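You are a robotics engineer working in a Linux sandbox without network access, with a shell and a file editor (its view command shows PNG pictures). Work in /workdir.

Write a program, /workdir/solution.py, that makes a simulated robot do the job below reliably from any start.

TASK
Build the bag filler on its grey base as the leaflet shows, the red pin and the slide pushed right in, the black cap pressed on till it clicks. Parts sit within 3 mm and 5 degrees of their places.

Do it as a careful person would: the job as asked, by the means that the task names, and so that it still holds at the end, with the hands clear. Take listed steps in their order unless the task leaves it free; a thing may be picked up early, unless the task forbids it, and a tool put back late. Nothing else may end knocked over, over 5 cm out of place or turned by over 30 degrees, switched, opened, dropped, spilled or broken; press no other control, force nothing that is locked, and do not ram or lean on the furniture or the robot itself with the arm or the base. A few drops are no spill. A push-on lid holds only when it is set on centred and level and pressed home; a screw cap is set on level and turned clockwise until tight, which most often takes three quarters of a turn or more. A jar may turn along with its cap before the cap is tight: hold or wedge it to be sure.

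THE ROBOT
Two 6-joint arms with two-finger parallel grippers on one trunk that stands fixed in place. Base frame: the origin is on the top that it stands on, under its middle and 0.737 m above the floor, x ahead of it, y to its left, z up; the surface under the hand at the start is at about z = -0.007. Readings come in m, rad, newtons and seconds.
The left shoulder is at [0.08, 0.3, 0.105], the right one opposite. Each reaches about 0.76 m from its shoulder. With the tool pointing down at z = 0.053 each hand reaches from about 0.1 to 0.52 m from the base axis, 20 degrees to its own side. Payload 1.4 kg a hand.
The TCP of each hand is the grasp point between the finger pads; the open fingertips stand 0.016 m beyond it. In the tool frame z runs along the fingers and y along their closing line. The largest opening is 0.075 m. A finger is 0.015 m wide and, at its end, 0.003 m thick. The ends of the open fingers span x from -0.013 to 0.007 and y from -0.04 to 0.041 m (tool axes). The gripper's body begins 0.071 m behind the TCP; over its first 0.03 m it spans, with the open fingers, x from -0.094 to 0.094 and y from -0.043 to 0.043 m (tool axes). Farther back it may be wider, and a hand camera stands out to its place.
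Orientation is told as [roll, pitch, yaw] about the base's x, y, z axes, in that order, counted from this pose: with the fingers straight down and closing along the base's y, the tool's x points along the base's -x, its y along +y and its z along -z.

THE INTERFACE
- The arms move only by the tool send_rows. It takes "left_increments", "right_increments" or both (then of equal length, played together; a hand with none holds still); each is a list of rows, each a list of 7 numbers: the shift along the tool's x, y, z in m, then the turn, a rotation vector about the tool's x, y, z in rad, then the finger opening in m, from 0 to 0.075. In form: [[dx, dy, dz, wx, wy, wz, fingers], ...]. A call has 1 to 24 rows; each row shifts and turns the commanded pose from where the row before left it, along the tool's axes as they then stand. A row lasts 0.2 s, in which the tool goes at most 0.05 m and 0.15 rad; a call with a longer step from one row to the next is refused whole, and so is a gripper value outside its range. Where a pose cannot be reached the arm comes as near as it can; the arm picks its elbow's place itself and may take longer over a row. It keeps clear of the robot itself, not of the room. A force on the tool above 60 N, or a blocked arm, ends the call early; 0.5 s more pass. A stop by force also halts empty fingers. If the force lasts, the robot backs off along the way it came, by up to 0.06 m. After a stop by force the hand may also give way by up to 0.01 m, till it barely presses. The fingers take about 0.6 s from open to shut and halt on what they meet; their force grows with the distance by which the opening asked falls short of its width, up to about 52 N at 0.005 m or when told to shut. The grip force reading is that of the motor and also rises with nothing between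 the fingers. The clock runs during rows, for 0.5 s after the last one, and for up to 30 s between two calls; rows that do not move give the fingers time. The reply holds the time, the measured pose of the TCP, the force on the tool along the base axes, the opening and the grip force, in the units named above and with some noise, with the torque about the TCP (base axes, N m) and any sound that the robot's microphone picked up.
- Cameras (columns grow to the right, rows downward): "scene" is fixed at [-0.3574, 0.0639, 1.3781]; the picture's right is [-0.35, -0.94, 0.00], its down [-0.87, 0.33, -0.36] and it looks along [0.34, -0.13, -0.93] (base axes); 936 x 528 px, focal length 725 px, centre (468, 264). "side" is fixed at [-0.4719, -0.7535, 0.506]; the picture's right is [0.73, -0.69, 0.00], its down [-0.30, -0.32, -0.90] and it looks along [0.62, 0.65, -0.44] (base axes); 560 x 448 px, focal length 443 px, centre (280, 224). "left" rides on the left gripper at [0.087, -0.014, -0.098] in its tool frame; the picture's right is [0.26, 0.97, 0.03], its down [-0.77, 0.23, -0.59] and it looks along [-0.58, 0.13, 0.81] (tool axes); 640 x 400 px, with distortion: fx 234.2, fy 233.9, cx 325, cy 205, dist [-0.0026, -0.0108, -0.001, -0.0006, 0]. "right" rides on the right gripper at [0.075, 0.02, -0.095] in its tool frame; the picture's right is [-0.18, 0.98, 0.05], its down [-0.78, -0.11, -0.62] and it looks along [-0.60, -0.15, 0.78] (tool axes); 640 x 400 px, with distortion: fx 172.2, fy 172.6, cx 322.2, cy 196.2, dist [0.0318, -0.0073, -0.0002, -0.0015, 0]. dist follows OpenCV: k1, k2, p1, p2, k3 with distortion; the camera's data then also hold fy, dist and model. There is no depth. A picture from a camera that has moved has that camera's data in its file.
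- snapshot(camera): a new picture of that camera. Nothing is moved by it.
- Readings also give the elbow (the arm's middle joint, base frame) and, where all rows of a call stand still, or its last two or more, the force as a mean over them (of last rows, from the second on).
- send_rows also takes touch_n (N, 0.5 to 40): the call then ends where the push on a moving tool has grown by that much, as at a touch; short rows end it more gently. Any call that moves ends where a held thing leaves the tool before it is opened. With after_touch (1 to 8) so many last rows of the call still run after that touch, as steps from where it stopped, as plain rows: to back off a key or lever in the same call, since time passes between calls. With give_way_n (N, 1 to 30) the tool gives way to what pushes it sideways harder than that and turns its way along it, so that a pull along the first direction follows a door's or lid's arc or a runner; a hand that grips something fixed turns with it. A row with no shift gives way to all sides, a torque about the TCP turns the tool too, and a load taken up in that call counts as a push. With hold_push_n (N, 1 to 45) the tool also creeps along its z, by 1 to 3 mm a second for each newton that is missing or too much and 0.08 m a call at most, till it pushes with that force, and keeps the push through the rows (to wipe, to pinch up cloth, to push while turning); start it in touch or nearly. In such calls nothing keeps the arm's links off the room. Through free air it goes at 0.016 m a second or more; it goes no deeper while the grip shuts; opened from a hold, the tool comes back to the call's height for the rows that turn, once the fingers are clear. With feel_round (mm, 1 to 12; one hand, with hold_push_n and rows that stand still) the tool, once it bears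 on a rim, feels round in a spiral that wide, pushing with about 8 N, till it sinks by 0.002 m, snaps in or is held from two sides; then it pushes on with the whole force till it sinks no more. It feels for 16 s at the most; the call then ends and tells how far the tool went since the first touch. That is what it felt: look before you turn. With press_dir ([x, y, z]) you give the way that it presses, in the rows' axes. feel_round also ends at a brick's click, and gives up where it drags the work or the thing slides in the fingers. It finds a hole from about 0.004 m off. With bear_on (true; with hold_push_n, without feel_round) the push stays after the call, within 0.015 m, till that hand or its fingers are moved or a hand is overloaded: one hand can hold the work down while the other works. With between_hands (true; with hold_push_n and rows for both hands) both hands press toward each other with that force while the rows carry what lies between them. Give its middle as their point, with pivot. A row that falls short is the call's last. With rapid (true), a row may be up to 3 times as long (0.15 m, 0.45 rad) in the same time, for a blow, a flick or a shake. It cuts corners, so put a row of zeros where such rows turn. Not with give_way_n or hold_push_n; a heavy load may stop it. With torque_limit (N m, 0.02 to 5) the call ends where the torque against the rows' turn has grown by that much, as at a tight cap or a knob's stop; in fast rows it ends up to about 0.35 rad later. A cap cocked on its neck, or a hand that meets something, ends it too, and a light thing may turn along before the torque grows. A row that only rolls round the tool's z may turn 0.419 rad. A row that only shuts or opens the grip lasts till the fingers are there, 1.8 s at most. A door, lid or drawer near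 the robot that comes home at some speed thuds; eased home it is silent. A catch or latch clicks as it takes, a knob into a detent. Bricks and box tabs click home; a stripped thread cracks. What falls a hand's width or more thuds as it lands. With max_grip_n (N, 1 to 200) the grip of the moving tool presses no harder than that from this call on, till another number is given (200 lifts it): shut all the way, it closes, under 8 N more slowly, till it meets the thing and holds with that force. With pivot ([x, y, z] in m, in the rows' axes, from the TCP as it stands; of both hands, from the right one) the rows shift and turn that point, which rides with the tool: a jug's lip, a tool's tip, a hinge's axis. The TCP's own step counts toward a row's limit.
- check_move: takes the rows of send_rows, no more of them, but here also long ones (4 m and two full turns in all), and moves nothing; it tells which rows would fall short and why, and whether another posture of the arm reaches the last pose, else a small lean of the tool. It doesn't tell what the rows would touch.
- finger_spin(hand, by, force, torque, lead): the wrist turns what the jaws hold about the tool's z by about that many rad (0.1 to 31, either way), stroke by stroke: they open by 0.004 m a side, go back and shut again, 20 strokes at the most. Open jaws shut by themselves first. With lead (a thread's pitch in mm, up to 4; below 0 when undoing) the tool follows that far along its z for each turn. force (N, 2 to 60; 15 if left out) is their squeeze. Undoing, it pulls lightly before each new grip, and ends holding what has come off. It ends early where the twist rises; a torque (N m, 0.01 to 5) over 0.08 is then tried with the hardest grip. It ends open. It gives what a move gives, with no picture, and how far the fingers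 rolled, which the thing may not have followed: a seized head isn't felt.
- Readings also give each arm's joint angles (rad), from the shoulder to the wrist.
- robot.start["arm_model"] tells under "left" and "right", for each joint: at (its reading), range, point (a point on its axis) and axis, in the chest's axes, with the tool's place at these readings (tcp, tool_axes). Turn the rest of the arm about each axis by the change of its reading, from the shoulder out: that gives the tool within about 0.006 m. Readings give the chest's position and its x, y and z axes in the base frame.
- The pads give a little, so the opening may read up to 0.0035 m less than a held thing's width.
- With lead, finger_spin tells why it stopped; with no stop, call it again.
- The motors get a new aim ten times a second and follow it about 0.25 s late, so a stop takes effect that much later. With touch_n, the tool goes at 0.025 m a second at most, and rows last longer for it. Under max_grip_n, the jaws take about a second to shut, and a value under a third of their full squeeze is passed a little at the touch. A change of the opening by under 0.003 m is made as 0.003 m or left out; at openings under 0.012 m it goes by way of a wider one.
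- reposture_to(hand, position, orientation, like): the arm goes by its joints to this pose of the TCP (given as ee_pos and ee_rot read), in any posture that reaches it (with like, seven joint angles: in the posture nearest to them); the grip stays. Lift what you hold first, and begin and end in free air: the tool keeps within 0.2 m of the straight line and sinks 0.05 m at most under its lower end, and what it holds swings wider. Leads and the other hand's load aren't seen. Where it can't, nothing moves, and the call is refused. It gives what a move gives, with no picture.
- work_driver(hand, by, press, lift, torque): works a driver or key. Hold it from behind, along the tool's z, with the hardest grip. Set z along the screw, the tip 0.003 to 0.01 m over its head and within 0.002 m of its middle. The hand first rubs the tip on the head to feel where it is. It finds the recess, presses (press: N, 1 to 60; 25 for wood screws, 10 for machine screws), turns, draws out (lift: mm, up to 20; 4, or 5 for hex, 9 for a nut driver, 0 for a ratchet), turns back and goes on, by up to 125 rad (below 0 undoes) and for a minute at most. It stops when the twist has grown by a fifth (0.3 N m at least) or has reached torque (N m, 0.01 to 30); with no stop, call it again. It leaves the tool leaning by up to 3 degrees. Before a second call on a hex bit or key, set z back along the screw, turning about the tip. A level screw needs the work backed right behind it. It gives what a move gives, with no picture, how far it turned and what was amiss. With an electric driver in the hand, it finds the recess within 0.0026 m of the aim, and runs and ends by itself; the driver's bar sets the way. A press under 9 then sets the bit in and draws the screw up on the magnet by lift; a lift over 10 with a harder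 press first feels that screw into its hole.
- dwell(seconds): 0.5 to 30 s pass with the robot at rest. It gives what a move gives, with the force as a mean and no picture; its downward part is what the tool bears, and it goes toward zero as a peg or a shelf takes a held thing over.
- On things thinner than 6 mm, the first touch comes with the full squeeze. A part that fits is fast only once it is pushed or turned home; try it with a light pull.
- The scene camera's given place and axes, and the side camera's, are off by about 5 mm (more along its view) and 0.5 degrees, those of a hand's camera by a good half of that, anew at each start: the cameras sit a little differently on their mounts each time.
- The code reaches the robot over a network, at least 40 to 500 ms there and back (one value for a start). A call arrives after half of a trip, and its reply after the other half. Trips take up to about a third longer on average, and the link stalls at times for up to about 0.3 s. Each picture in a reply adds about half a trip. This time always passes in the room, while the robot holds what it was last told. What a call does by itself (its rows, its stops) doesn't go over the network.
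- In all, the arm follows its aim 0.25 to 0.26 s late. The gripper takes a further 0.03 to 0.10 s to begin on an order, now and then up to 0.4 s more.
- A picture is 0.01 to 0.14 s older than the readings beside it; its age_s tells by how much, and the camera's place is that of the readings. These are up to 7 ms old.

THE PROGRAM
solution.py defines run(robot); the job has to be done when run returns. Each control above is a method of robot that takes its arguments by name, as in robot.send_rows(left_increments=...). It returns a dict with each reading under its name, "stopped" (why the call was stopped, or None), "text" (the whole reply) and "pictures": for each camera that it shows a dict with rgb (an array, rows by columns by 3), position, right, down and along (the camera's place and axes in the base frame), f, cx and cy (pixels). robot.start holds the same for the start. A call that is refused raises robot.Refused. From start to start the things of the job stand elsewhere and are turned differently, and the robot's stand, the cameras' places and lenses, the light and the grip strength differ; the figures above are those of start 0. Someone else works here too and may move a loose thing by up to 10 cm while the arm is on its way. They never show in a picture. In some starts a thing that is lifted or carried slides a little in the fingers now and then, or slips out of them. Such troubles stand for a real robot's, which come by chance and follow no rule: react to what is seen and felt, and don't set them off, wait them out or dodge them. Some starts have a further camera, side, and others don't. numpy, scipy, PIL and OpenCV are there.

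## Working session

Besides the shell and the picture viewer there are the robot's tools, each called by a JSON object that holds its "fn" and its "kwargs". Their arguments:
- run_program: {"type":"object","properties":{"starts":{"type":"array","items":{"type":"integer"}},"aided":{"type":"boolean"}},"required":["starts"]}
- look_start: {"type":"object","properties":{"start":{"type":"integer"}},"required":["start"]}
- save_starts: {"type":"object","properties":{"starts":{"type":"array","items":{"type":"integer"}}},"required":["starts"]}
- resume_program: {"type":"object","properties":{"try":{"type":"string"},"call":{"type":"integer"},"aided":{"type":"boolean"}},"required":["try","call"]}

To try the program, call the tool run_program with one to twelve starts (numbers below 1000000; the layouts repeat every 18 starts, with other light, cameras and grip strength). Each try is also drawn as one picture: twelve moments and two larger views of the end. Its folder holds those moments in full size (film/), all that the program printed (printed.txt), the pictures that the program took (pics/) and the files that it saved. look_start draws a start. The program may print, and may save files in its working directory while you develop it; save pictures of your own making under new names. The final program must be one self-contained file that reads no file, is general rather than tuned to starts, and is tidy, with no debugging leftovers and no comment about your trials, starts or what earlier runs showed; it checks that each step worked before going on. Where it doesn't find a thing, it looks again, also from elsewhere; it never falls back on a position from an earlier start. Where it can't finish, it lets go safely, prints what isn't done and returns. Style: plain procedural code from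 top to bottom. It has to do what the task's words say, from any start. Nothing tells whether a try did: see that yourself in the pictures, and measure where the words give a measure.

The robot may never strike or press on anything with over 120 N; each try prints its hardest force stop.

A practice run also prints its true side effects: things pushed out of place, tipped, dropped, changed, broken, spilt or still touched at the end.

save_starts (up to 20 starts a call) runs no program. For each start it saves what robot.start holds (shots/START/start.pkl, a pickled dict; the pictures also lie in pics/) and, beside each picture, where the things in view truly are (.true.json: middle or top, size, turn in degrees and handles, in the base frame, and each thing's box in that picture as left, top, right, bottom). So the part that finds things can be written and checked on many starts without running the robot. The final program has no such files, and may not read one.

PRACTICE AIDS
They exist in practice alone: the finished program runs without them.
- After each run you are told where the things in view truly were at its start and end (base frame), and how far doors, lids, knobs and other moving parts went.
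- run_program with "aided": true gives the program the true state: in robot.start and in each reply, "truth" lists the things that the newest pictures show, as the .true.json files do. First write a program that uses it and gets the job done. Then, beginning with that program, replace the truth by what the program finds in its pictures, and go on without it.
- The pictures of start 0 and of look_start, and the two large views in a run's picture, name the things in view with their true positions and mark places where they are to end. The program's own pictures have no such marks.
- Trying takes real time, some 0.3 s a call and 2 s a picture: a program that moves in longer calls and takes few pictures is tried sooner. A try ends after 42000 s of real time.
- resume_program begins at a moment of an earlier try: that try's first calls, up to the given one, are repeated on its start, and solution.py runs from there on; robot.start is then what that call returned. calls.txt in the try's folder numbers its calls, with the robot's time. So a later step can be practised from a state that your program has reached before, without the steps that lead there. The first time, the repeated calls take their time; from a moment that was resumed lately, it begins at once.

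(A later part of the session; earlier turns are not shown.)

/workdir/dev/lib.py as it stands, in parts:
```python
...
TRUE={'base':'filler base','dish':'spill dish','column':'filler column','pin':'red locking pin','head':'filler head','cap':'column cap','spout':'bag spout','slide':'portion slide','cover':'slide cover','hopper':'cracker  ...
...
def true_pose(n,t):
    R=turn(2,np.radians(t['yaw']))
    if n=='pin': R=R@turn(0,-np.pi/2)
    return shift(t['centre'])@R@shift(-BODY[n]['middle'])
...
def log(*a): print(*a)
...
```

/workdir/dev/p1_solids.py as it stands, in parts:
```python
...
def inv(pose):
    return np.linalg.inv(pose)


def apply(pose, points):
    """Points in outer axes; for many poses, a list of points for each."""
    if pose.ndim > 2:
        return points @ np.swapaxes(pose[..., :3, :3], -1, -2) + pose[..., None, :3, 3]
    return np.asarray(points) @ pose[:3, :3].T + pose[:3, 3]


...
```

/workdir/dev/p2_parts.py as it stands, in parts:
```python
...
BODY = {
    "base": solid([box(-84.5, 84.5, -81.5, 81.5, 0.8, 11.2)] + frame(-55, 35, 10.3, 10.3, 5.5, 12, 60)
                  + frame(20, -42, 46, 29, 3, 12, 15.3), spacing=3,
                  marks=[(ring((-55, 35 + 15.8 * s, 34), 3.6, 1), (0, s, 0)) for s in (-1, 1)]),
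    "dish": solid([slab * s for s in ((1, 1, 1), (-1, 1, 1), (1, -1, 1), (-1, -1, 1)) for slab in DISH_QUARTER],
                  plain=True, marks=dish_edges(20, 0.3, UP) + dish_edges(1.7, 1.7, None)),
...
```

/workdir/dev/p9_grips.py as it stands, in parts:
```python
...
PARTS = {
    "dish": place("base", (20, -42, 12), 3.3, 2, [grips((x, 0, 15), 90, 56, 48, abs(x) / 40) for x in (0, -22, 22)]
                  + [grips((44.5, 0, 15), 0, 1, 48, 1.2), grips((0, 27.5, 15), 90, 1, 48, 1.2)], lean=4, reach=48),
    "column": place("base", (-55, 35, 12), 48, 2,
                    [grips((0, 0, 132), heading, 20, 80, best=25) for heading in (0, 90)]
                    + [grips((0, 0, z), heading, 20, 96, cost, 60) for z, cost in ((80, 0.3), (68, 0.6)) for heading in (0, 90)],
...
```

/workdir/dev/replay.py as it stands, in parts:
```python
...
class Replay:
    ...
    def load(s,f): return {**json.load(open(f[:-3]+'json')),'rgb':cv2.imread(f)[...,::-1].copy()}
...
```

```bash
cd /workdir/dev; cat p11_steps.py
```

```text
# ---------------------------------------------------------------- taking and setting down

PADS = np.array([0, 0, 0.008])


def rest_on(world, name, parent, pose, deviations):
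    """Makes the thing ride on the parent, and takes in that it lies in this pose there, within the deviations."""
    attach(world, name, parent)
    learn(world, errors_of(name), between(world["value"][name], pose), deviations)


def squeeze(world, hand, name, grip):
    """Shuts the fingers on the part, which centres it between them. Tells whether they hold it."""
    set_jaws(world, hand, 0.0)
    if not -4 * MM < world["opening"][hand] - grip["width"] < 3 * MM:
        if world["opening"][hand] < grip["width"] / 2:
            forget(world, name)
        return False
    attach(world, name, hand)
    world["held width"] = world["opening"][hand]
    doubt(world, name, spread(0.7, 3, 0.7, 4, 1.5, 4), PADS)
    held = world["value"][name]
    grip_now = held @ grip["pose"]
    rows = np.array([np.r_[0, 1, 0, np.cross(PADS - held[:3, 3], (0, 1, 0))], np.eye(6)[3], np.eye(6)[5]])
    learn(world, rows @ errors_of(name), np.array([-apply(grip_now, PADS)[1], -grip_now[2, 1], grip_now[0, 1]]), [0.4 * MM, 0.015, 0.015])
    return True


def see_held(world, views, name):
    """Finds how the part lies between the fingers, where it may have slid or swung. Tells whether the pictures show it."""
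    fall = DOWN @ where(world, world["parent"][name])[:3, :3] * [1, 0, 1]
    twist = WEIGHT.get(name, 0) * np.cross(apply(world["value"][name], BODY[name]["skin"].mean(0)) - PADS, fall)[1]
    moves = [shift(far * MM * fall) for far in (2, 14, 27)]
    moves += [shift(PADS) @ turn(1, angle * np.sign(twist)) @ shift(-PADS) for angle in (0.45, 0.9) if abs(twist) > 0.1]
    doubt(world, name, spread(0.7, 0.15, 0.7, 0.4, 2, 0.4), PADS)
    return recognise(world, views, [name], [unsure(world, name, spread(3.5, 0.3, 3.5, 1, 7, 1), move, PADS) for move in moves])


def soundly_held(world, name, plan):
    """Whether both pads still bear on the part."""
    pads = np.array([(0, side * plan["grip"]["width"] / 2, 0.009) for side in FINGER])
    return (abs(world["opening"][plan["hand"]] - plan["grip"]["width"]) < 4 * MM
            and distance(BODY[name], apply(inv(world["value"][name]), pads)).max() < 3 * MM)


def clings(world, hand, name, held):
    """Whether the part, which was held in this pose, has stayed on one of the opened fingers."""
    view, matches = see(world, hand), []
    for side in FINGER:
        trial, moved = at_readings(world, world["read"]), side * (world["opening"][hand] - world["held width"]) / 2
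        believe(trial, name, hand, shift(0, moved, 0) @ held, spread(1, 1, 1, 1.5, 1.5, 1.5))
        matches.append(fit(trial, view, shapes_of([name]))[0])
    log(" clings?", np.array(matches) * 100, fit(world, view, shapes_of([name]))[0] * 100)
    return max(matches) > 0.58 and max(matches) > fit(world, view, shapes_of([name]))[0] + 0.15


def let_go(world, hand, opening, parent="table"):
    """Eases the arm, opens the hand and draws it back. A part that comes along is put back and wiped off the finger."""
    name, start = held_by(world, hand), where(world, hand)
    held = world["value"].get(name)
    send(world, hand, np.array([world["read"][hand]] * 2))
    if name:
        attach(world, name, parent)
        doubt(world, name, spread(1, 1, 1, 1.5, 1.5, 1.5))
    set_jaws(world, hand, opening)
    glide(world, hand, where(world, hand) @ BACK, 0.012, 0.4)
    for force in (18, 24, 30):
        if not (name and clings(world, hand, name, held)):
            break
        glide(world, hand, start, 3 * MM, 0.3)
        exert(world, hand, [start] * 12, np.outer(np.sin(np.linspace(0, np.pi, 12)), force * DOWN), PADS, 0.5)
        glide(world, hand, start @ BACK, 0.012, 0.4)


def approach(world, hand, pose, opening):
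    """Travels to a little above the pose, so that the arm's sag does no harm. Tells whether it got there."""
    joints = joints_for(root(world, hand), pose)
    return reachable(world, hand, joints) and any(travel(world, hand, joints - raised * np.eye(6)[1], opening)
                                                  for raised in (0.04, 0.015))


def pick(world, name, plan):
    """Takes the part as planned and lifts it. Tells whether the hand has it."""
    hand, grip, parent = plan["hand"], plan["grip"], world["parent"][name]
    world["value"][name] = world["value"][name] @ plan["twist"]
    if not approach(world, hand, where(world, name) @ grip["pose"] @ BACK, grip["opening"]):
        return False
    for back in (0.045, 0.022):
        glide(world, hand, where(world, name) @ grip["pose"] @ shift(0, 0, -back), 4 * MM)
        if not recognise(world, [see(world, hand)], [name], [unsure(world, name, spread(6, 6, 0.5, 0.5, 0.5, 5))]):
            glide(world, hand, where(world, name) @ grip["pose"] @ BACK, 8 * MM)
            return False
    if glide(world, hand, where(world, name) @ grip["pose"], pace=0.3) and squeeze(world, hand, name, grip):
        plan["origin"], start = where(world, name), where(world, hand)
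        glide(world, hand, shift(plan["lift"]) @ start, 8 * MM, 0.3)
        view = see(world, hand)
        if see_held(world, [view], name) or not edge_pieces(world, view, shapes_of([name])):
            return True
        glide(world, hand, shift(0.05 * plan["lift"]) @ start, 3 * MM, 0.2)
    let_go(world, hand, grip["opening"], parent)
    return False


def bring(world, name, hand, pose):
    """Carries the part to the pose, and looks on the way whether it has slid. Tells whether it is there."""
    make_way(world, hand, pose @ inv(world["value"][name]))
    for raised in (0.13, 0):
        joints = joints_for(root(world, hand), pose @ inv(world["value"][name])) - raised * np.eye(6)[1]
        there = reachable(world, hand, joints) and travel(world, hand, joints)
        if there and raised:
            see_held(world, [see(world, hand)], name)
    return there


def set_down(world, name, plan):
    """Puts the held part on the planned spot, or on another, or back where it came from, or else on what is under it."""
    hand, lift = plan["hand"], UP * 0.04
    for spots in (plan["spots"], free_spots(world, name), plan["origin"][None], free_spots(world, name, True)):
        spot = destination(world, name, plan, spots, lift) if len(spots) else None
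        if spot is not None and bring(world, name, hand, shift(0.7 * lift) @ spot):
            see_held(world, [see(world, hand)], name)
            tool = spot @ inv(world["value"][name])
            glide(world, hand, shift(0, 0, 0.012) @ tool)
            exert(world, hand, [shift(0, 0, z * MM) @ tool for z in np.linspace(10, -4, 8)], shake=FADING / 2)
            return let_go(world, hand, plan["grip"]["opening"])
    for _ in range(5):
        gap = room(world, hand, true_joints(world, hand)[None], carried_by(world, hand, 0.075), surroundings(world))[0]
        glide(world, hand, shift(0, 0, -max(gap, 0)) @ where(world, hand), 5 * MM)
    let_go(world, hand, plan["grip"]["opening"])
    lose(world, name, "had to be set down where it was")


# ---------------------------------------------------------------- putting a part in its place

def mouth_of(world, name, plan):
    """The pose of the part's leading end as it begins to enter, and how deep it goes in from there while it is held."""
    part, goal, way = PARTS[name], goal_of(world, name), way_out(world, name)
    entry = goal @ plan["short"]
    depth = part["depth"] - (entry - goal)[:3, 3] @ way
    return shift(way * depth) @ entry @ shift(part["tip"]), depth


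def tool_for(world, name, plan, height):
    """The tool pose that holds the part's leading end so far out from the mouth of its place."""
    return shift(way_out(world, name) * height) @ mouth_of(world, name, plan)[0] @ inv(world["value"][name] @ shift(PARTS[name]["tip"]))


def height_over(world, name, plan):
    """How far the part's leading end is out from the mouth of its place."""
    return (apply(where(world, name), PARTS[name]["tip"]) - mouth_of(world, name, plan)[0][:3, 3]) @ way_out(world, name)


def sight(world, name, plan):
    """Looks at the held part and at its place with both hands' cameras. Tells whether both are where they should be."""
    hand = plan["hand"]
    glide(world, hand, tool_for(world, name, plan, 0.7 * HOVER), 3 * MM)
    views = [see(world, hand)]
    seen = int(see_work(world, views[0]))
    for _ in range(2 - seen):
        mouth, depth = mouth_of(world, name, plan)
        points = mouth[:3, 3] + np.outer([-0.005, 0.015], way_out(world, name))
        across = unit(np.cross((where(world, views[0]["camera"]) - mouth)[:3, 3], UP))
        seated = tool_for(world, name, plan, -depth)
        avoid = arm_at(world, hand, seated) + arm_at(world, hand, seated @ BACK) + [(BODY[name], goal_of(world, name))]
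        view = look_at(world, [OTHER[hand]], points, [across + 0.4 * UP, -across + 0.4 * UP], 0.15, avoid)
        if view and see_work(world, view):
            views, seen = [view] + views, seen + 1
    if not seen:
        locate(world, "base")
        return False
    return see_held(world, views, name) and missed_by(world, hand, tool_for(world, name, plan, 0.7 * HOVER)) < 0.03


def insert(world, name, plan, attempt):
    """Enters one edge of the leaning part, draws it against the wall, rights it and works it in. Tells whether it is."""
    hand, part, way = plan["hand"], PARTS[name], way_out(world, name)
    mouth, depth = mouth_of(world, name, plan)
    grip = world["value"][name] @ shift(part["tip"])
    sides = part["sides"] @ where(world, "base")[:3, :3].T * np.sign(part["reach"])
    toward = sides[np.argsort(sides @ (mouth[:3, 3] - shoulder(hand)))[attempt % len(sides)]]
    axis, offset = np.cross(way, toward) * np.sign(part["reach"]) * part["lean"], part["lean"] * 0.033

    def poses(start, end, count):
        """From one to another height, shift toward the wall and share of the lean."""
        return [nudged(mouth, np.r_[way * up + toward * aside, axis * lean]) @ inv(grip)
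                for up, aside, lean in np.linspace(start, end, count)]

    above = abs(part["reach"]) * part["lean"] + 4 * MM
    if not glide(world, hand, poses((above, -offset, 1), (0, 0, 0), 1)[0], 0.8 * MM):
        log(" unsteady", off_goal(world, name))
        return False
    log(" hover", off_goal(world, name))
    down, drag, point, rising = -2.5 * way, 0.6 * toward, grip[:3, 3], np.linspace(0, 1, 8)[:, None]
    exert(world, hand, poses((above, -offset, 1), (-4 * MM, -offset, 1), 10), shake=0.8)
    log(" touch", off_goal(world, name))
    if part["lean"]:
        level = height_over(world, name, plan)
        exert(world, hand, poses((level - 2 * MM, -offset, 1), (level - MM, MM, 1), 8), (0.6 * down + drag) * rising, point, 0.8)
        log(" drag ", off_goal(world, name))
        level = height_over(world, name, plan)
        exert(world, hand, poses((level - MM, MM, 1), (level - 2 * MM, 0.5 * MM, -0.15), 12), 0.8 * down + drag, point, 0.8)
        log(" erect", off_goal(world, name))
    for force in (0.4, 1, 2, 4):
        level = height_over(world, name, plan)
        end = max(level - 0.03 if level < -3 * MM else level - 6 * MM, -depth - MM)
        exert(world, hand, poses((level - MM, 0, 0), (end, 0, 0), 12), force * down, point, 0.8)
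        if name == "pin":
            see_work(world, see(world, hand))
        log(" push ", off_goal(world, name), world["reply"][hand + "_wrist_force"])
        gained = level - height_over(world, name, plan)
        if level - gained < 1 * MM - depth or (gained < 1 * MM and level > -3 * MM):
            break
    level -= gained
    inside = level + depth < min(8 * MM, 0.6 * depth)
    uphill = where(world, "base")[:3, :3] @ part["uphill"] * inside
    if uphill.any():
        exert(world, hand, poses((level, 0, 0), (level, 0, 0), 8), 0.3 * down + uphill * rising, point, 0.8)
        log(" uphil", off_goal(world, name))
    exert(world, hand, [where(world, hand)] * 6, 0.6 * down + 0.5 * uphill, point, FADING[2:] / 2)
    log(" relax", off_goal(world, name))
    return inside


def deliver(world, name, plan):
    """Puts the held part in its place and lets go of it; where this grip won't do, it is set down instead."""
    hand = plan["hand"]
    for attempt in range(0 if len(plan["spots"]) else 5):
        entry = destination(world, name, plan, *entries(world, name))
        if entry is None or not soundly_held(world, name, plan):
            log("grip won't do", entry is None)
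            break
        plan["short"] = inv(goal_of(world, name)) @ entry
        hover = tool_for(world, name, plan, HOVER)
        if missed_by(world, hand, hover) > 0.025 and not bring(world, name, hand, hover @ world["value"][name]):
            log("not brought")
            break
        if sight(world, name, plan):
            if insert(world, name, plan, attempt):
                return let_go(world, hand, plan["grip"]["opening"], PARTS[name]["parent"])
            out = way_out(world, name) * (HOVER - height_over(world, name, plan))
            glide(world, hand, shift(out) @ where(world, hand), 6 * MM, 0.2)
    log("set down")
    if "short" in plan:
        world["failed"][hand].append(tool_for(world, name, plan, -mouth_of(world, name, plan)[1]))
    set_down(world, name, plan)


# ---------------------------------------------------------------- checking a part and pushing it home

def misfit(world, name):
    """How far the part is out of its place, in shares of what may pass."""
    part, pose, goal, middle = PARTS[name], where(world, name), goal_of(world, name), BODY[name]["middle"]
    offsets = inv(goal @ part["turns"]) @ pose
    offset = offsets[np.trace(offsets, axis1=1, axis2=2).argmax()]
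    angles = between(np.eye(4), offset)[3:5 if len(part["turns"]) > 4 else 6]
    limits = (2.6 - np.abs(part["push"]) * (1.0 if part["force"] else 0.6)) * MM
    return max(np.abs((apply(offset, middle) - middle) / limits).max(), np.linalg.norm(angles) / np.radians(4))


def inspect(world, name, views, slack):
    """Finds how the part lies at its place. Tells whether the pictures show it there."""
    views = [view for view in views if view and see_work(world, view)]
    raised = where(world, PARTS[name]["parent"])[:3, :3].T @ way_out(world, name) * PARTS[name]["depth"] / 2
    others = [unsure(world, name, slack), unsure(world, name, 2 * slack, shift(raised))]
    return bool(views) and recognise(world, views, [name], others) and has_colour(world, views, name)


def side_view(world, name, hands):
    """A picture of the part from across the way that it is pushed in."""
    sides = (where(world, "base") @ about_z(2 if name in ("pin", "slide") else 8))[:, :3, 0] + 0.6 * UP
    button = apply(where(world, name), PARTS[name]["button"] + np.outer([0, 0.008], PARTS[name]["push"]))
    return look_at(world, hands, button if PARTS[name]["force"] else outline_of(world, name), sides, 0.13 + BODY[name]["radius"] / 2)


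def press_options(world, hand, name, wrists):
    """For each set of wrist angles: the cost of pushing with them, the fingers' touching point, and the joint angles at
    the end and at the start of the push."""
    part = PARTS[name]
    start, end = apply(where(world, name), part["button"]), apply(goal_of(world, name), part["button"])
    direction = goal_of(world, name)[:3, :3] @ part["push"]
    swing = np.arctan2(*(end - shoulder(hand))[1::-1])
    axes = tool_pose(root(world, hand), np.c_[np.tile([swing, 0, 0], (len(wrists), 1)), wrists])[:, :3, :3]
    inward = direction @ axes
    tips = (np.tanh(inward * [5, 5, 0]) * [6, 2.5, 0] + [0, 0, 16]) * MM
    joints = joints_for(root(world, hand), np.array([pose_of(axes, point - (axes @ tips[..., None])[..., 0])
                                        for point in (end, start - 0.02 * direction)]))
    leads = torques_for(hand, joints[0], tips, part["force"] * direction) / STIFFNESS
    spare = joint_room(np.array([joints[0], joints[1], joints[0] + leads]) - joint_error(world, hand)).min(0)
    costs = (2 * (1 - inward[:, 2]) + 6 * np.abs(leads[:, 3:]).sum(1) + 8 * np.abs(leads[:, :3]).sum(1)
             + 3 * np.maximum(0.25 - spare, 0) + ((joints[0] / [4, 3, 9, 9, 2.5, 3.5]) ** 2).sum(1))
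    return np.where((spare > 0.04) & (inward[:, 2] > 0.3), costs, np.inf), tips, joints


def plan_press(world, hand, name):
    """The best way for the shut fingertips to push the part home: its cost, the tool's last pose, the touching point."""
    carried, plan = hand_balls(world, hand, 0.0), {"hand": hand, "cost": np.inf}
    wrists = world["dice"].uniform([0.1, -1.3, -1.8], [2.4, 1.3, 1.8], (6000, 3))
    for width in (0.12, 0.04, 0):
        costs, tips, joints = press_options(world, hand, name, wrists)
        best = np.argsort(costs)[:min(900, np.isfinite(costs).sum())]
        if not len(best):
            break
        tools = tool_pose(root(world, hand), joints[0, best])
        free = np.minimum(*[room(world, hand, stage[best], carried, surroundings(world, [name])) for stage in joints])
        beside = gaps([(BODY[name], goal_of(world, name))], apply(tools, carried[carried[:, 2] < 0.005, :3]), 0.0)
        costs = costs[best] + 2 * shortage(free, 0.012) + failure_costs(world, hand, tools)
        costs[np.minimum(free, beside) < 2 * MM] = np.inf
        if costs.min() < plan["cost"]:
            plan.update(cost=costs.min(), tool=tools[costs.argmin()], tip=tips[best[costs.argmin()]])
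        wrists = wrists[best[costs.argmin()]] + world["dice"].normal(0, width, (500, 3)) * [1, 1, 2]
    return plan


def press(world, name, plan, force):
    """Pushes the part home with the shut fingertips, harder and harder, until it clicks or the force is reached.

    Tells whether the push could be made as planned."""
    part, hand, axes, tip = PARTS[name], plan["hand"], plan["tool"][:3, :3], plan["tip"]
    direction = goal_of(world, name)[:3, :3] @ part["push"]

    def touching(pose, gap):
        return pose_of(axes, apply(pose, part["button"]) - axes @ tip - gap * direction)

    if not (make_way(world, hand, plan["tool"]) and approach(world, hand, touching(where(world, name), 0.02), 0.0)):
        log("no press")
        return False
    glide(world, hand, shift(0, 0, 4 * MM) @ touching(where(world, name), 0.015), 4 * MM)
    view = see(world, hand)
    if not see_work(world, view):
        locate(world, "base")
        return False
    recognise(world, [view], [name])
    start, end = touching(where(world, name), 0.005), touching(goal_of(world, name), 0)
    if missed_by(world, hand, start) > 0.03 or not glide(world, hand, start, 0.8 * MM):
        log("press unsteady")
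        return False
    before = 0
    log(" press", hand, plan["cost"], direction @ axes, between(end, where(world, hand)) * U)
    amiss = exert(world, hand, nudged(start, np.linspace(0, 1, 12)[:, None] * between(start, end)), shake=0.8)
    while before < force and not amiss and not world["clicked"]:
        log("   ", before, between(end, where(world, hand)) * U, world["reply"][hand + "_wrist_force"])
        forces = np.linspace(before, min(before + (8 if before < 30 else 4), force), 6)
        amiss, before = exert(world, hand, [end] * 6, np.outer(forces, direction), tip, 0.5), forces[-1]
    log("   ", before, between(end, where(world, hand)) * U, world["reply"][hand + "_wrist_force"])
    if not amiss:
        exert(world, hand, [end] * 6, np.outer(np.linspace(before, 0, 6), direction), tip)
    glide(world, hand, shift(0, 0, 5 * MM) @ touching(goal_of(world, name), 0.025), 8 * MM)
    along = np.abs(part["pose"][:3, :3] @ part["push"])
    believe(world, name, part["parent"], part["pose"], spread(*(0.7 + 2 * along), 1, 1, 1))
    doubt(world, "base", spread(1, 1, 0, 0, 0, 0.7))
    return not amiss


def push_home(world, name):
    """Presses the part until it clicks, if it is the cap, or else is seen to be right in. Tells whether it is."""
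    part = PARTS[name]
    along, rear = np.abs(part["pose"][:3, :3] @ part["push"]), (part["button"] + BODY[name]["middle"]) / 2
    for attempt in range(4):
        aside = np.cross(apply(inv(goal_of(world, name)) @ where(world, name), rear) - rear, part["push"])
        plan = min([plan_press(world, hand, name) for hand in HANDS], key=lambda option: option["cost"])
        if np.linalg.norm(aside) > 6 * MM or not np.isfinite(plan["cost"]):
            log("no push", aside, plan["cost"])
            break
        if not press(world, name, plan, part["force"] + 1.5 * attempt):
            world["failed"][plan["hand"]].append(plan["tool"])
        seen = inspect(world, name, [side_view(world, name, HANDS)], spread(*(0.5 + 4 * along), 1, 1, 1))
        log("pressed", off_goal(world, name), misfit(world, name))
        if world["clicked"] if name == "cap" else seen and misfit(world, name) < 0.85 + 0.2 * attempt:
            return True
        if not (seen or locate(world, "base")):
            break
    return False


def seat(world, name, hands, leeway):
    """Checks the part at its place, first from where these hands are, and pushes it home where it has to be.

    Tells whether it sits right."""
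    slack, pushed = spread(2, 4, 2, 2, 2, 2) if name == "pin" else spread(4, 4, 4, 6, 6, 6), PARTS[name]["force"] > 0
    doubt(world, "base", spread(0.7, 0.7, 0, 0, 0, 0.3))
    seen = inspect(world, name, [see(world, hand) for hand in hands], slack)
    for hand in HANDS:
        log("let go", seen, off_goal(world, name), misfit(world, name))
        if not seen or (misfit(world, name) > 1 and not pushed):
            doubt(world, name, slack / 4)
            seen |= inspect(world, name, [side_view(world, name, [hand])], slack)
    if name == "cap" and world["clicked"]:
        return True
    if not seen:
        forget(world, name)
    return seen and (push_home(world, name) if pushed else misfit(world, name) < leeway)
```

```bash
cd /workdir/dev; export OMP_NUM_THREADS=1 OPENBLAS_NUM_THREADS=1; cat > t.py <<'E'
from lib import *
N={v:k for k,v in TRUE.items()}
def goal(n): return np.eye(4) if n=='base' else goal(PARTS[n]['parent'])@PARTS[n]['pose']
np.set_printoptions(linewidth=220, formatter={'float': lambda x: f'{x:.1f}'})
for d in sorted(glob.glob('/workdir/runs/*/log.pkl'))[-22:]:
    L=pickle.load(open(d,'rb')); ys=[]; size=None
    for n,name,kw,rep in L:
        if name!='snapshot' or not rep.get('truth'): continue
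        ts=rep['truth']['things'] if isinstance(rep['truth'],dict) else rep['truth']; T={N[t['name']]:t for t in ts if t['name'] in N}
        if 'base' in T and 'pin' in T:
            o=(apply(inv(true_pose('base',T['base'])),T['pin']['centre'])-apply(goal('pin'),BODY['pin']['middle']))*1e3
            if np.linalg.norm(o)<4: ys.append(o[1]); size=T['pin']
    if ys: print(d.split('/')[-2],np.array([a.mean() for a in np.array_split(np.array(ys),min(8,len(ys)))]))
print(size)
E
python3 t.py; grep -n '"pin": part\|"pin": dict\|"pin": {' -A3 p*.py | head; cat p12_main.py
```

```text
051_start410 [-1.5 -0.8 -0.8 -0.8 -0.8 -0.8 -0.8 -0.8]
051_start411 [-1.7 -1.7 -1.7 -1.7 -1.7 -1.7 -1.7 -1.7]
051_start412 [-1.8 -1.8 -1.8 -1.8 -1.8 -1.8 -1.8 -1.8]
051_start413 [-1.8 -1.8 -1.8 -1.8 -1.8 -1.8 -1.8 -1.8]
051_start414 [-0.5 -1.1 -1.1 -1.1 -1.1 -1.1 -1.1 -1.1]
051_start415 [-0.9 -0.9 -0.9 -0.9 -0.9 -0.9 -0.9 -0.9]
051_start416 [-1.6 -1.6 -1.6 -1.6 -1.6 -1.6 -1.6 -1.6]
051_start417 [-1.0 -1.0 -1.0 -1.0 -1.0 -1.0 -1.0 -1.0]
052_start406 [-1.2 -1.2 -1.2 -1.2 -1.2 -1.2 -1.2 -1.2]
061_start435 [-1.6 -0.8 -0.8 -0.8 -0.8 -0.8 -0.8 -0.8]
061_start436 [-0.3 -0.3 -0.8 -1.3 -1.3 -1.3 -1.3 -1.3]
061_start437 [-1.2 -1.2 -1.2 -1.2 -1.2 -1.2 -1.2 -1.2]
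061_start439 [-1.5 -1.5 -1.5 -1.5 -1.5 -1.5 -1.5 -1.5]
061_start440 [-1.2 -1.2 -1.2 -1.5 -1.5 -1.5 -1.5 -1.5]
061_start441 [-1.7 -2.3 -2.7 -2.7 -2.7 -2.7 -2.7 -2.7]
061_start442 [-1.3 -1.9 -3.3 -3.3 -3.3 -3.3 -3.3 -2.9]
061_start443 [-0.5 -0.5 -0.5 -0.5 -0.5 -0.5 -0.5 -0.5]
062_start435 [-0.8 -0.8 -0.8 -0.8 -0.8 -0.8 -0.8 -0.8]
063_start443 [-0.5 -0.5 -0.5 -0.5 -0.5 -0.5 -0.5 -0.5]
067_start2135 [-1.3 -1.3 -1.3 -1.3 -1.3 -1.3 -1.3 -1.3]
067_start2189 [-0.6 -0.4 -0.4 -0.4 -0.4 -0.4 -0.4 -0.4]
067_start461 [-0.4 -0.3 -0.3 -0.3 -0.3 -0.4 -0.4 -0.4]
{'name': 'red locking pin', 'centre': [0.257, -0.124, 0.026], 'size': [0.018, 0.018, 0.054], 'yaw': 74.0, 'tilt': 93, 'foot_top_z': [0.013, 0.038]}
# ---------------------------------------------------------------- the job

def plan_step(world, name):
    """The part to move next and the plan for that: this one, or first a loose one that is much in its way."""
    seed = world["dice"].integers(1000)
    plan = plan_carry({**world, "dice": np.random.default_rng(seed)}, name)
    ends = np.array([where(world, name), goal_of(world, name)])[:, :3, 3]
    options = [(plan["cost"], name, plan)]
    for other in loose_parts(world) if plan["cost"] > 7.5 else ():
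        if other != name and gaps([(BODY[other], where(world, other))], ends, 0.0, 0.2) < 0.11:
            without = {**at_readings(world, world["read"]), "dice": np.random.default_rng(seed)}
            forget(without, other)
            cost = plan_carry(without, name)["cost"] + 1
            if cost < plan["cost"]:
                aside = plan_carry(world, other, ends)
                options.append((cost + 0.3 * aside["cost"], other, aside))
    return min(options, key=lambda option: option[0])[1:]


def move_on(world, name):
    """Takes one part, and puts it in its place, on a spot for a better grip, or out of this one's way.

    Tells whether it stayed in the fingers. One that slips out over its place is taken to have fallen into it."""
    moved, plan = plan_step(world, name)
    log(moved, plan["hand"], f'cost {plan["cost"]:.1f}', "spots", len(plan["spots"]), inv(plan["grip"]["pose"])[:3, 3] * 1e3, plan["grip"]["pose"][:3, 2], plan["grip"]["pose"][:3, 1])
    part, hand, tool, kept = PARTS[name], plan["hand"], where(world, moved) @ plan["twist"] @ plan["grip"]["pose"], True
    try:
        if np.isfinite(plan["cost"]) and make_way(world, hand, tool) and pick(world, moved, plan):
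            deliver(world, moved, plan)
        else:
            world["failed"][hand].append(tool)
    except RuntimeError as trouble:
        print(trouble)
        log(trouble)
        kept, off = False, np.linalg.norm((where(world, name) - goal_of(world, name))[:2, 3])
        if moved == name and off < 0.03 + part["depth"] * (name == "pin"):
            believe(world, name, part["parent"], part["pose"], spread(2, 2, 2, 3, 3, 3))
            world["doubtful"].discard(name)
    if moved != name:
        locate(world, moved)
    return kept


def build_in(world, name):
    """Works at the part until it sits in its place. Tells whether it does."""
    part = PARTS[name]
    world.update(failed={hand: [] for hand in HANDS}, clicked=False)
    leeway = 1.0
    for _ in range(15):
        if world["parent"][name] == "table" or not known(world, "base"):
            check_table(world)
            if not known(world, "base") or not locate(world, name):
                return False
            if name == "column" and not find_hole(world):
                continue
        kept = move_on(world, name)
        if world["parent"][name] == "table":
            continue
        if seat(world, name, HANDS if kept else (), leeway):
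            rest_on(world, name, part["parent"], part["pose"], spread(1, 1, 0.5, 0.7, 0.7, 1))
            world["built"].append(name)
            return True
        leeway = min(leeway + 0.12, 1.6)
    return False


def still_home(world, name):
    """Looks again whether a built part sits in its place, and puts it right if it doesn't. Tells whether it does."""
    part, views = PARTS[name], []
    slack = spread(*(3 * np.abs(part["pose"][:3, :3] @ part["push"])), 0, 0, 0) if part["force"] else spread(4, 4, 2, 4, 4, 5)
    for hands, leeway in ((HANDS, 1.0 if part["force"] else 0.5), (["left"], 0.6), (["right"], 0.85)):
        believe(world, name, part["parent"], part["pose"], spread(0.7, 0.7, 0.4, 0.7, 0.7, 0.7) + slack / 3 * bool(part["force"]))
        views.append(side_view(world, name, hands))
        if inspect(world, name, views, slack) and misfit(world, name) < leeway:
            log("still", name, off_goal(world, name), misfit(world, name))
            return True
        log("NOT still", name, off_goal(world, name), misfit(world, name))
        if part["force"]:
            return push_home(world, name)
    world["built"].remove(name)
    forget(world, name)
    return build_in(world, name)


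def build(world):
    """Does the job. Gives the names of the parts that are not in place."""
    for name in survey(world):
        print(f"the {name} was not found at first")
    for name in PARTS:
        if not (known(world, "base") and build_in(world, name) and (name != "pin" or still_home(world, "dish"))):
            return [name for name in PARTS if name not in world["built"]]
    return [name for name in ("pin", "slide") if not still_home(world, name)]


def run(robot):
    world = new_world(robot)
    undone = build(world)
    for hand in HANDS:
        if not park(world, hand):
            rise(world, hand)
    print("not in place: " + ", ".join(undone) if undone else "the bag filler is built")
```

```bash
cd /workdir; md5sum solution.py runs/073_start471/solution.py runs/075_start497/solution.py; echo '-- leftovers'; grep -n -i -E 'log\(|open\(|truth|pickle|imwrite|imread|np\.(load|save)|debug|todo|start [0-9]|earlier|time\.sleep|^class ' solution.py; echo '-- imports and prints'; grep -n -E '^(import|from) |print\(' solution.py; echo '-- comments'; grep -n '#' solution.py; head -24 solution.py; python3 - <<'E'
import ast,re
s=open('/workdir/solution.py').read(); t=ast.parse(s)
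print('unused:',[n.name for n in t.body if isinstance(n,ast.FunctionDef) and n.name!='run' and len(re.findall(r'\b'+n.name+r'\b',s))<2])
E
cat runs/07[345]_*/printed.txt | sort | uniq -c; grep -l slipped runs/07[345]_*/printed.txt
```

```text
78a62f897889341f53fc7ec1b47d5e42  solution.py
78a62f897889341f53fc7ec1b47d5e42  runs/073_start471/solution.py
78a62f897889341f53fc7ec1b47d5e42  runs/075_start497/solution.py
-- leftovers
1168:    costs = (8 * (1 - (-rays @ unit(np.array(sides, float)).T).max(1)) + 3 * np.abs(np.log(spans / far))
1496:    logs = 2 * np.log(np.maximum(sample(view["tone"], pixels), 1) / view["table tone"])
1515:        below, above, collar = 2 * np.log(np.maximum(sample(view["tone"], pixels.reshape(3, -1, 2)).mean((1, 2)), 1))
1845:                inner, outer = (np.log(sample(view["tone"], project(view, apply(inv(camera) @ face, points * MM))).mean(2))
-- imports and prints
2:import re
3:from functools import lru_cache
5:import cv2
6:import numpy as np
7:from scipy.sparse.csgraph import dijkstra
8:from scipy.spatial import ConvexHull, cKDTree
9:from scipy.spatial.transform import Rotation
2259:        print(trouble)
2311:        print(f"the {name} was not found at first")
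2324:    print("not in place: " + ", ".join(undone) if undone else "the bag filler is built")
-- comments
14:# ---------------------------------------------------------------- poses
61:# ---------------------------------------------------------------- solids
213:# ---------------------------------------------------------------- the things, in mm, each in its own frame
294:# ---------------------------------------------------------------- the arms
295:# Joints, from the shoulder: swing, shoulder, elbow, wrist pitch, wrist yaw, roll. All functions take batches.
361:# ---------------------------------------------------------------- pictures
410:# ---------------------------------------------------------------- what is believed about the world
411:# Every thing, camera and arm's root has a pose in its parent's frame. Each arm has a fixed error and a changing play
412:# in every joint. One Kalman filter holds the errors of all these, six numbers each.
598:# ---------------------------------------------------------------- fitting known shapes to a picture
748:# ---------------------------------------------------------------- room to move
910:# ---------------------------------------------------------------- moving
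1104:# ---------------------------------------------------------------- looking
1204:# ---------------------------------------------------------------- where each part goes and how it may be held
1436:# ---------------------------------------------------------------- finding things anywhere on the table
1437:# A colour is a range of three logarithms, taken against the table: brightness, red over green and blue over green.
1701:# ---------------------------------------------------------------- keeping track of where things are
1705:SHEET_MARGIN = shift(0, -9 * MM, 0)  # the leaflet is found by its printed frame; its lower edge is this much nearer
1855:# ---------------------------------------------------------------- taking and setting down
1986:# ---------------------------------------------------------------- putting a part in its place
2090:# ---------------------------------------------------------------- checking a part and pushing it home
2228:# ---------------------------------------------------------------- the job
"""Builds the bag filler: dish, column, pin, head, cap, spout, slide, cover, hopper and lid, in the leaflet's order."""
import re
from functools import lru_cache

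import cv2
import numpy as np
from scipy.sparse.csgraph import dijkstra
from scipy.spatial import ConvexHull, cKDTree
from scipy.spatial.transform import Rotation

MM = 0.001


# ---------------------------------------------------------------- poses

def turn(axis, angle):
    """Pose that turns about the x, y or z axis (0, 1, 2); many angles give many poses."""
    return pose_of(Rotation.from_rotvec(np.multiply.outer(angle, np.eye(3)[axis])).as_matrix())


def shift(x, y=None, z=None):
    return pose_of(np.eye(3), x if y is None else (x, y, z))


unused: []
     23 the bag filler is built
      1 the cover has slipped out of the fingers
      3 the dish has slipped out of the fingers
      1 the head has slipped out of the fingers
      2 the slide has slipped out of the fingers
runs/073_start3011/printed.txt
runs/073_start471/printed.txt
runs/075_start489/printed.txt
runs/075_start490/printed.txt
runs/075_start493/printed.txt
```

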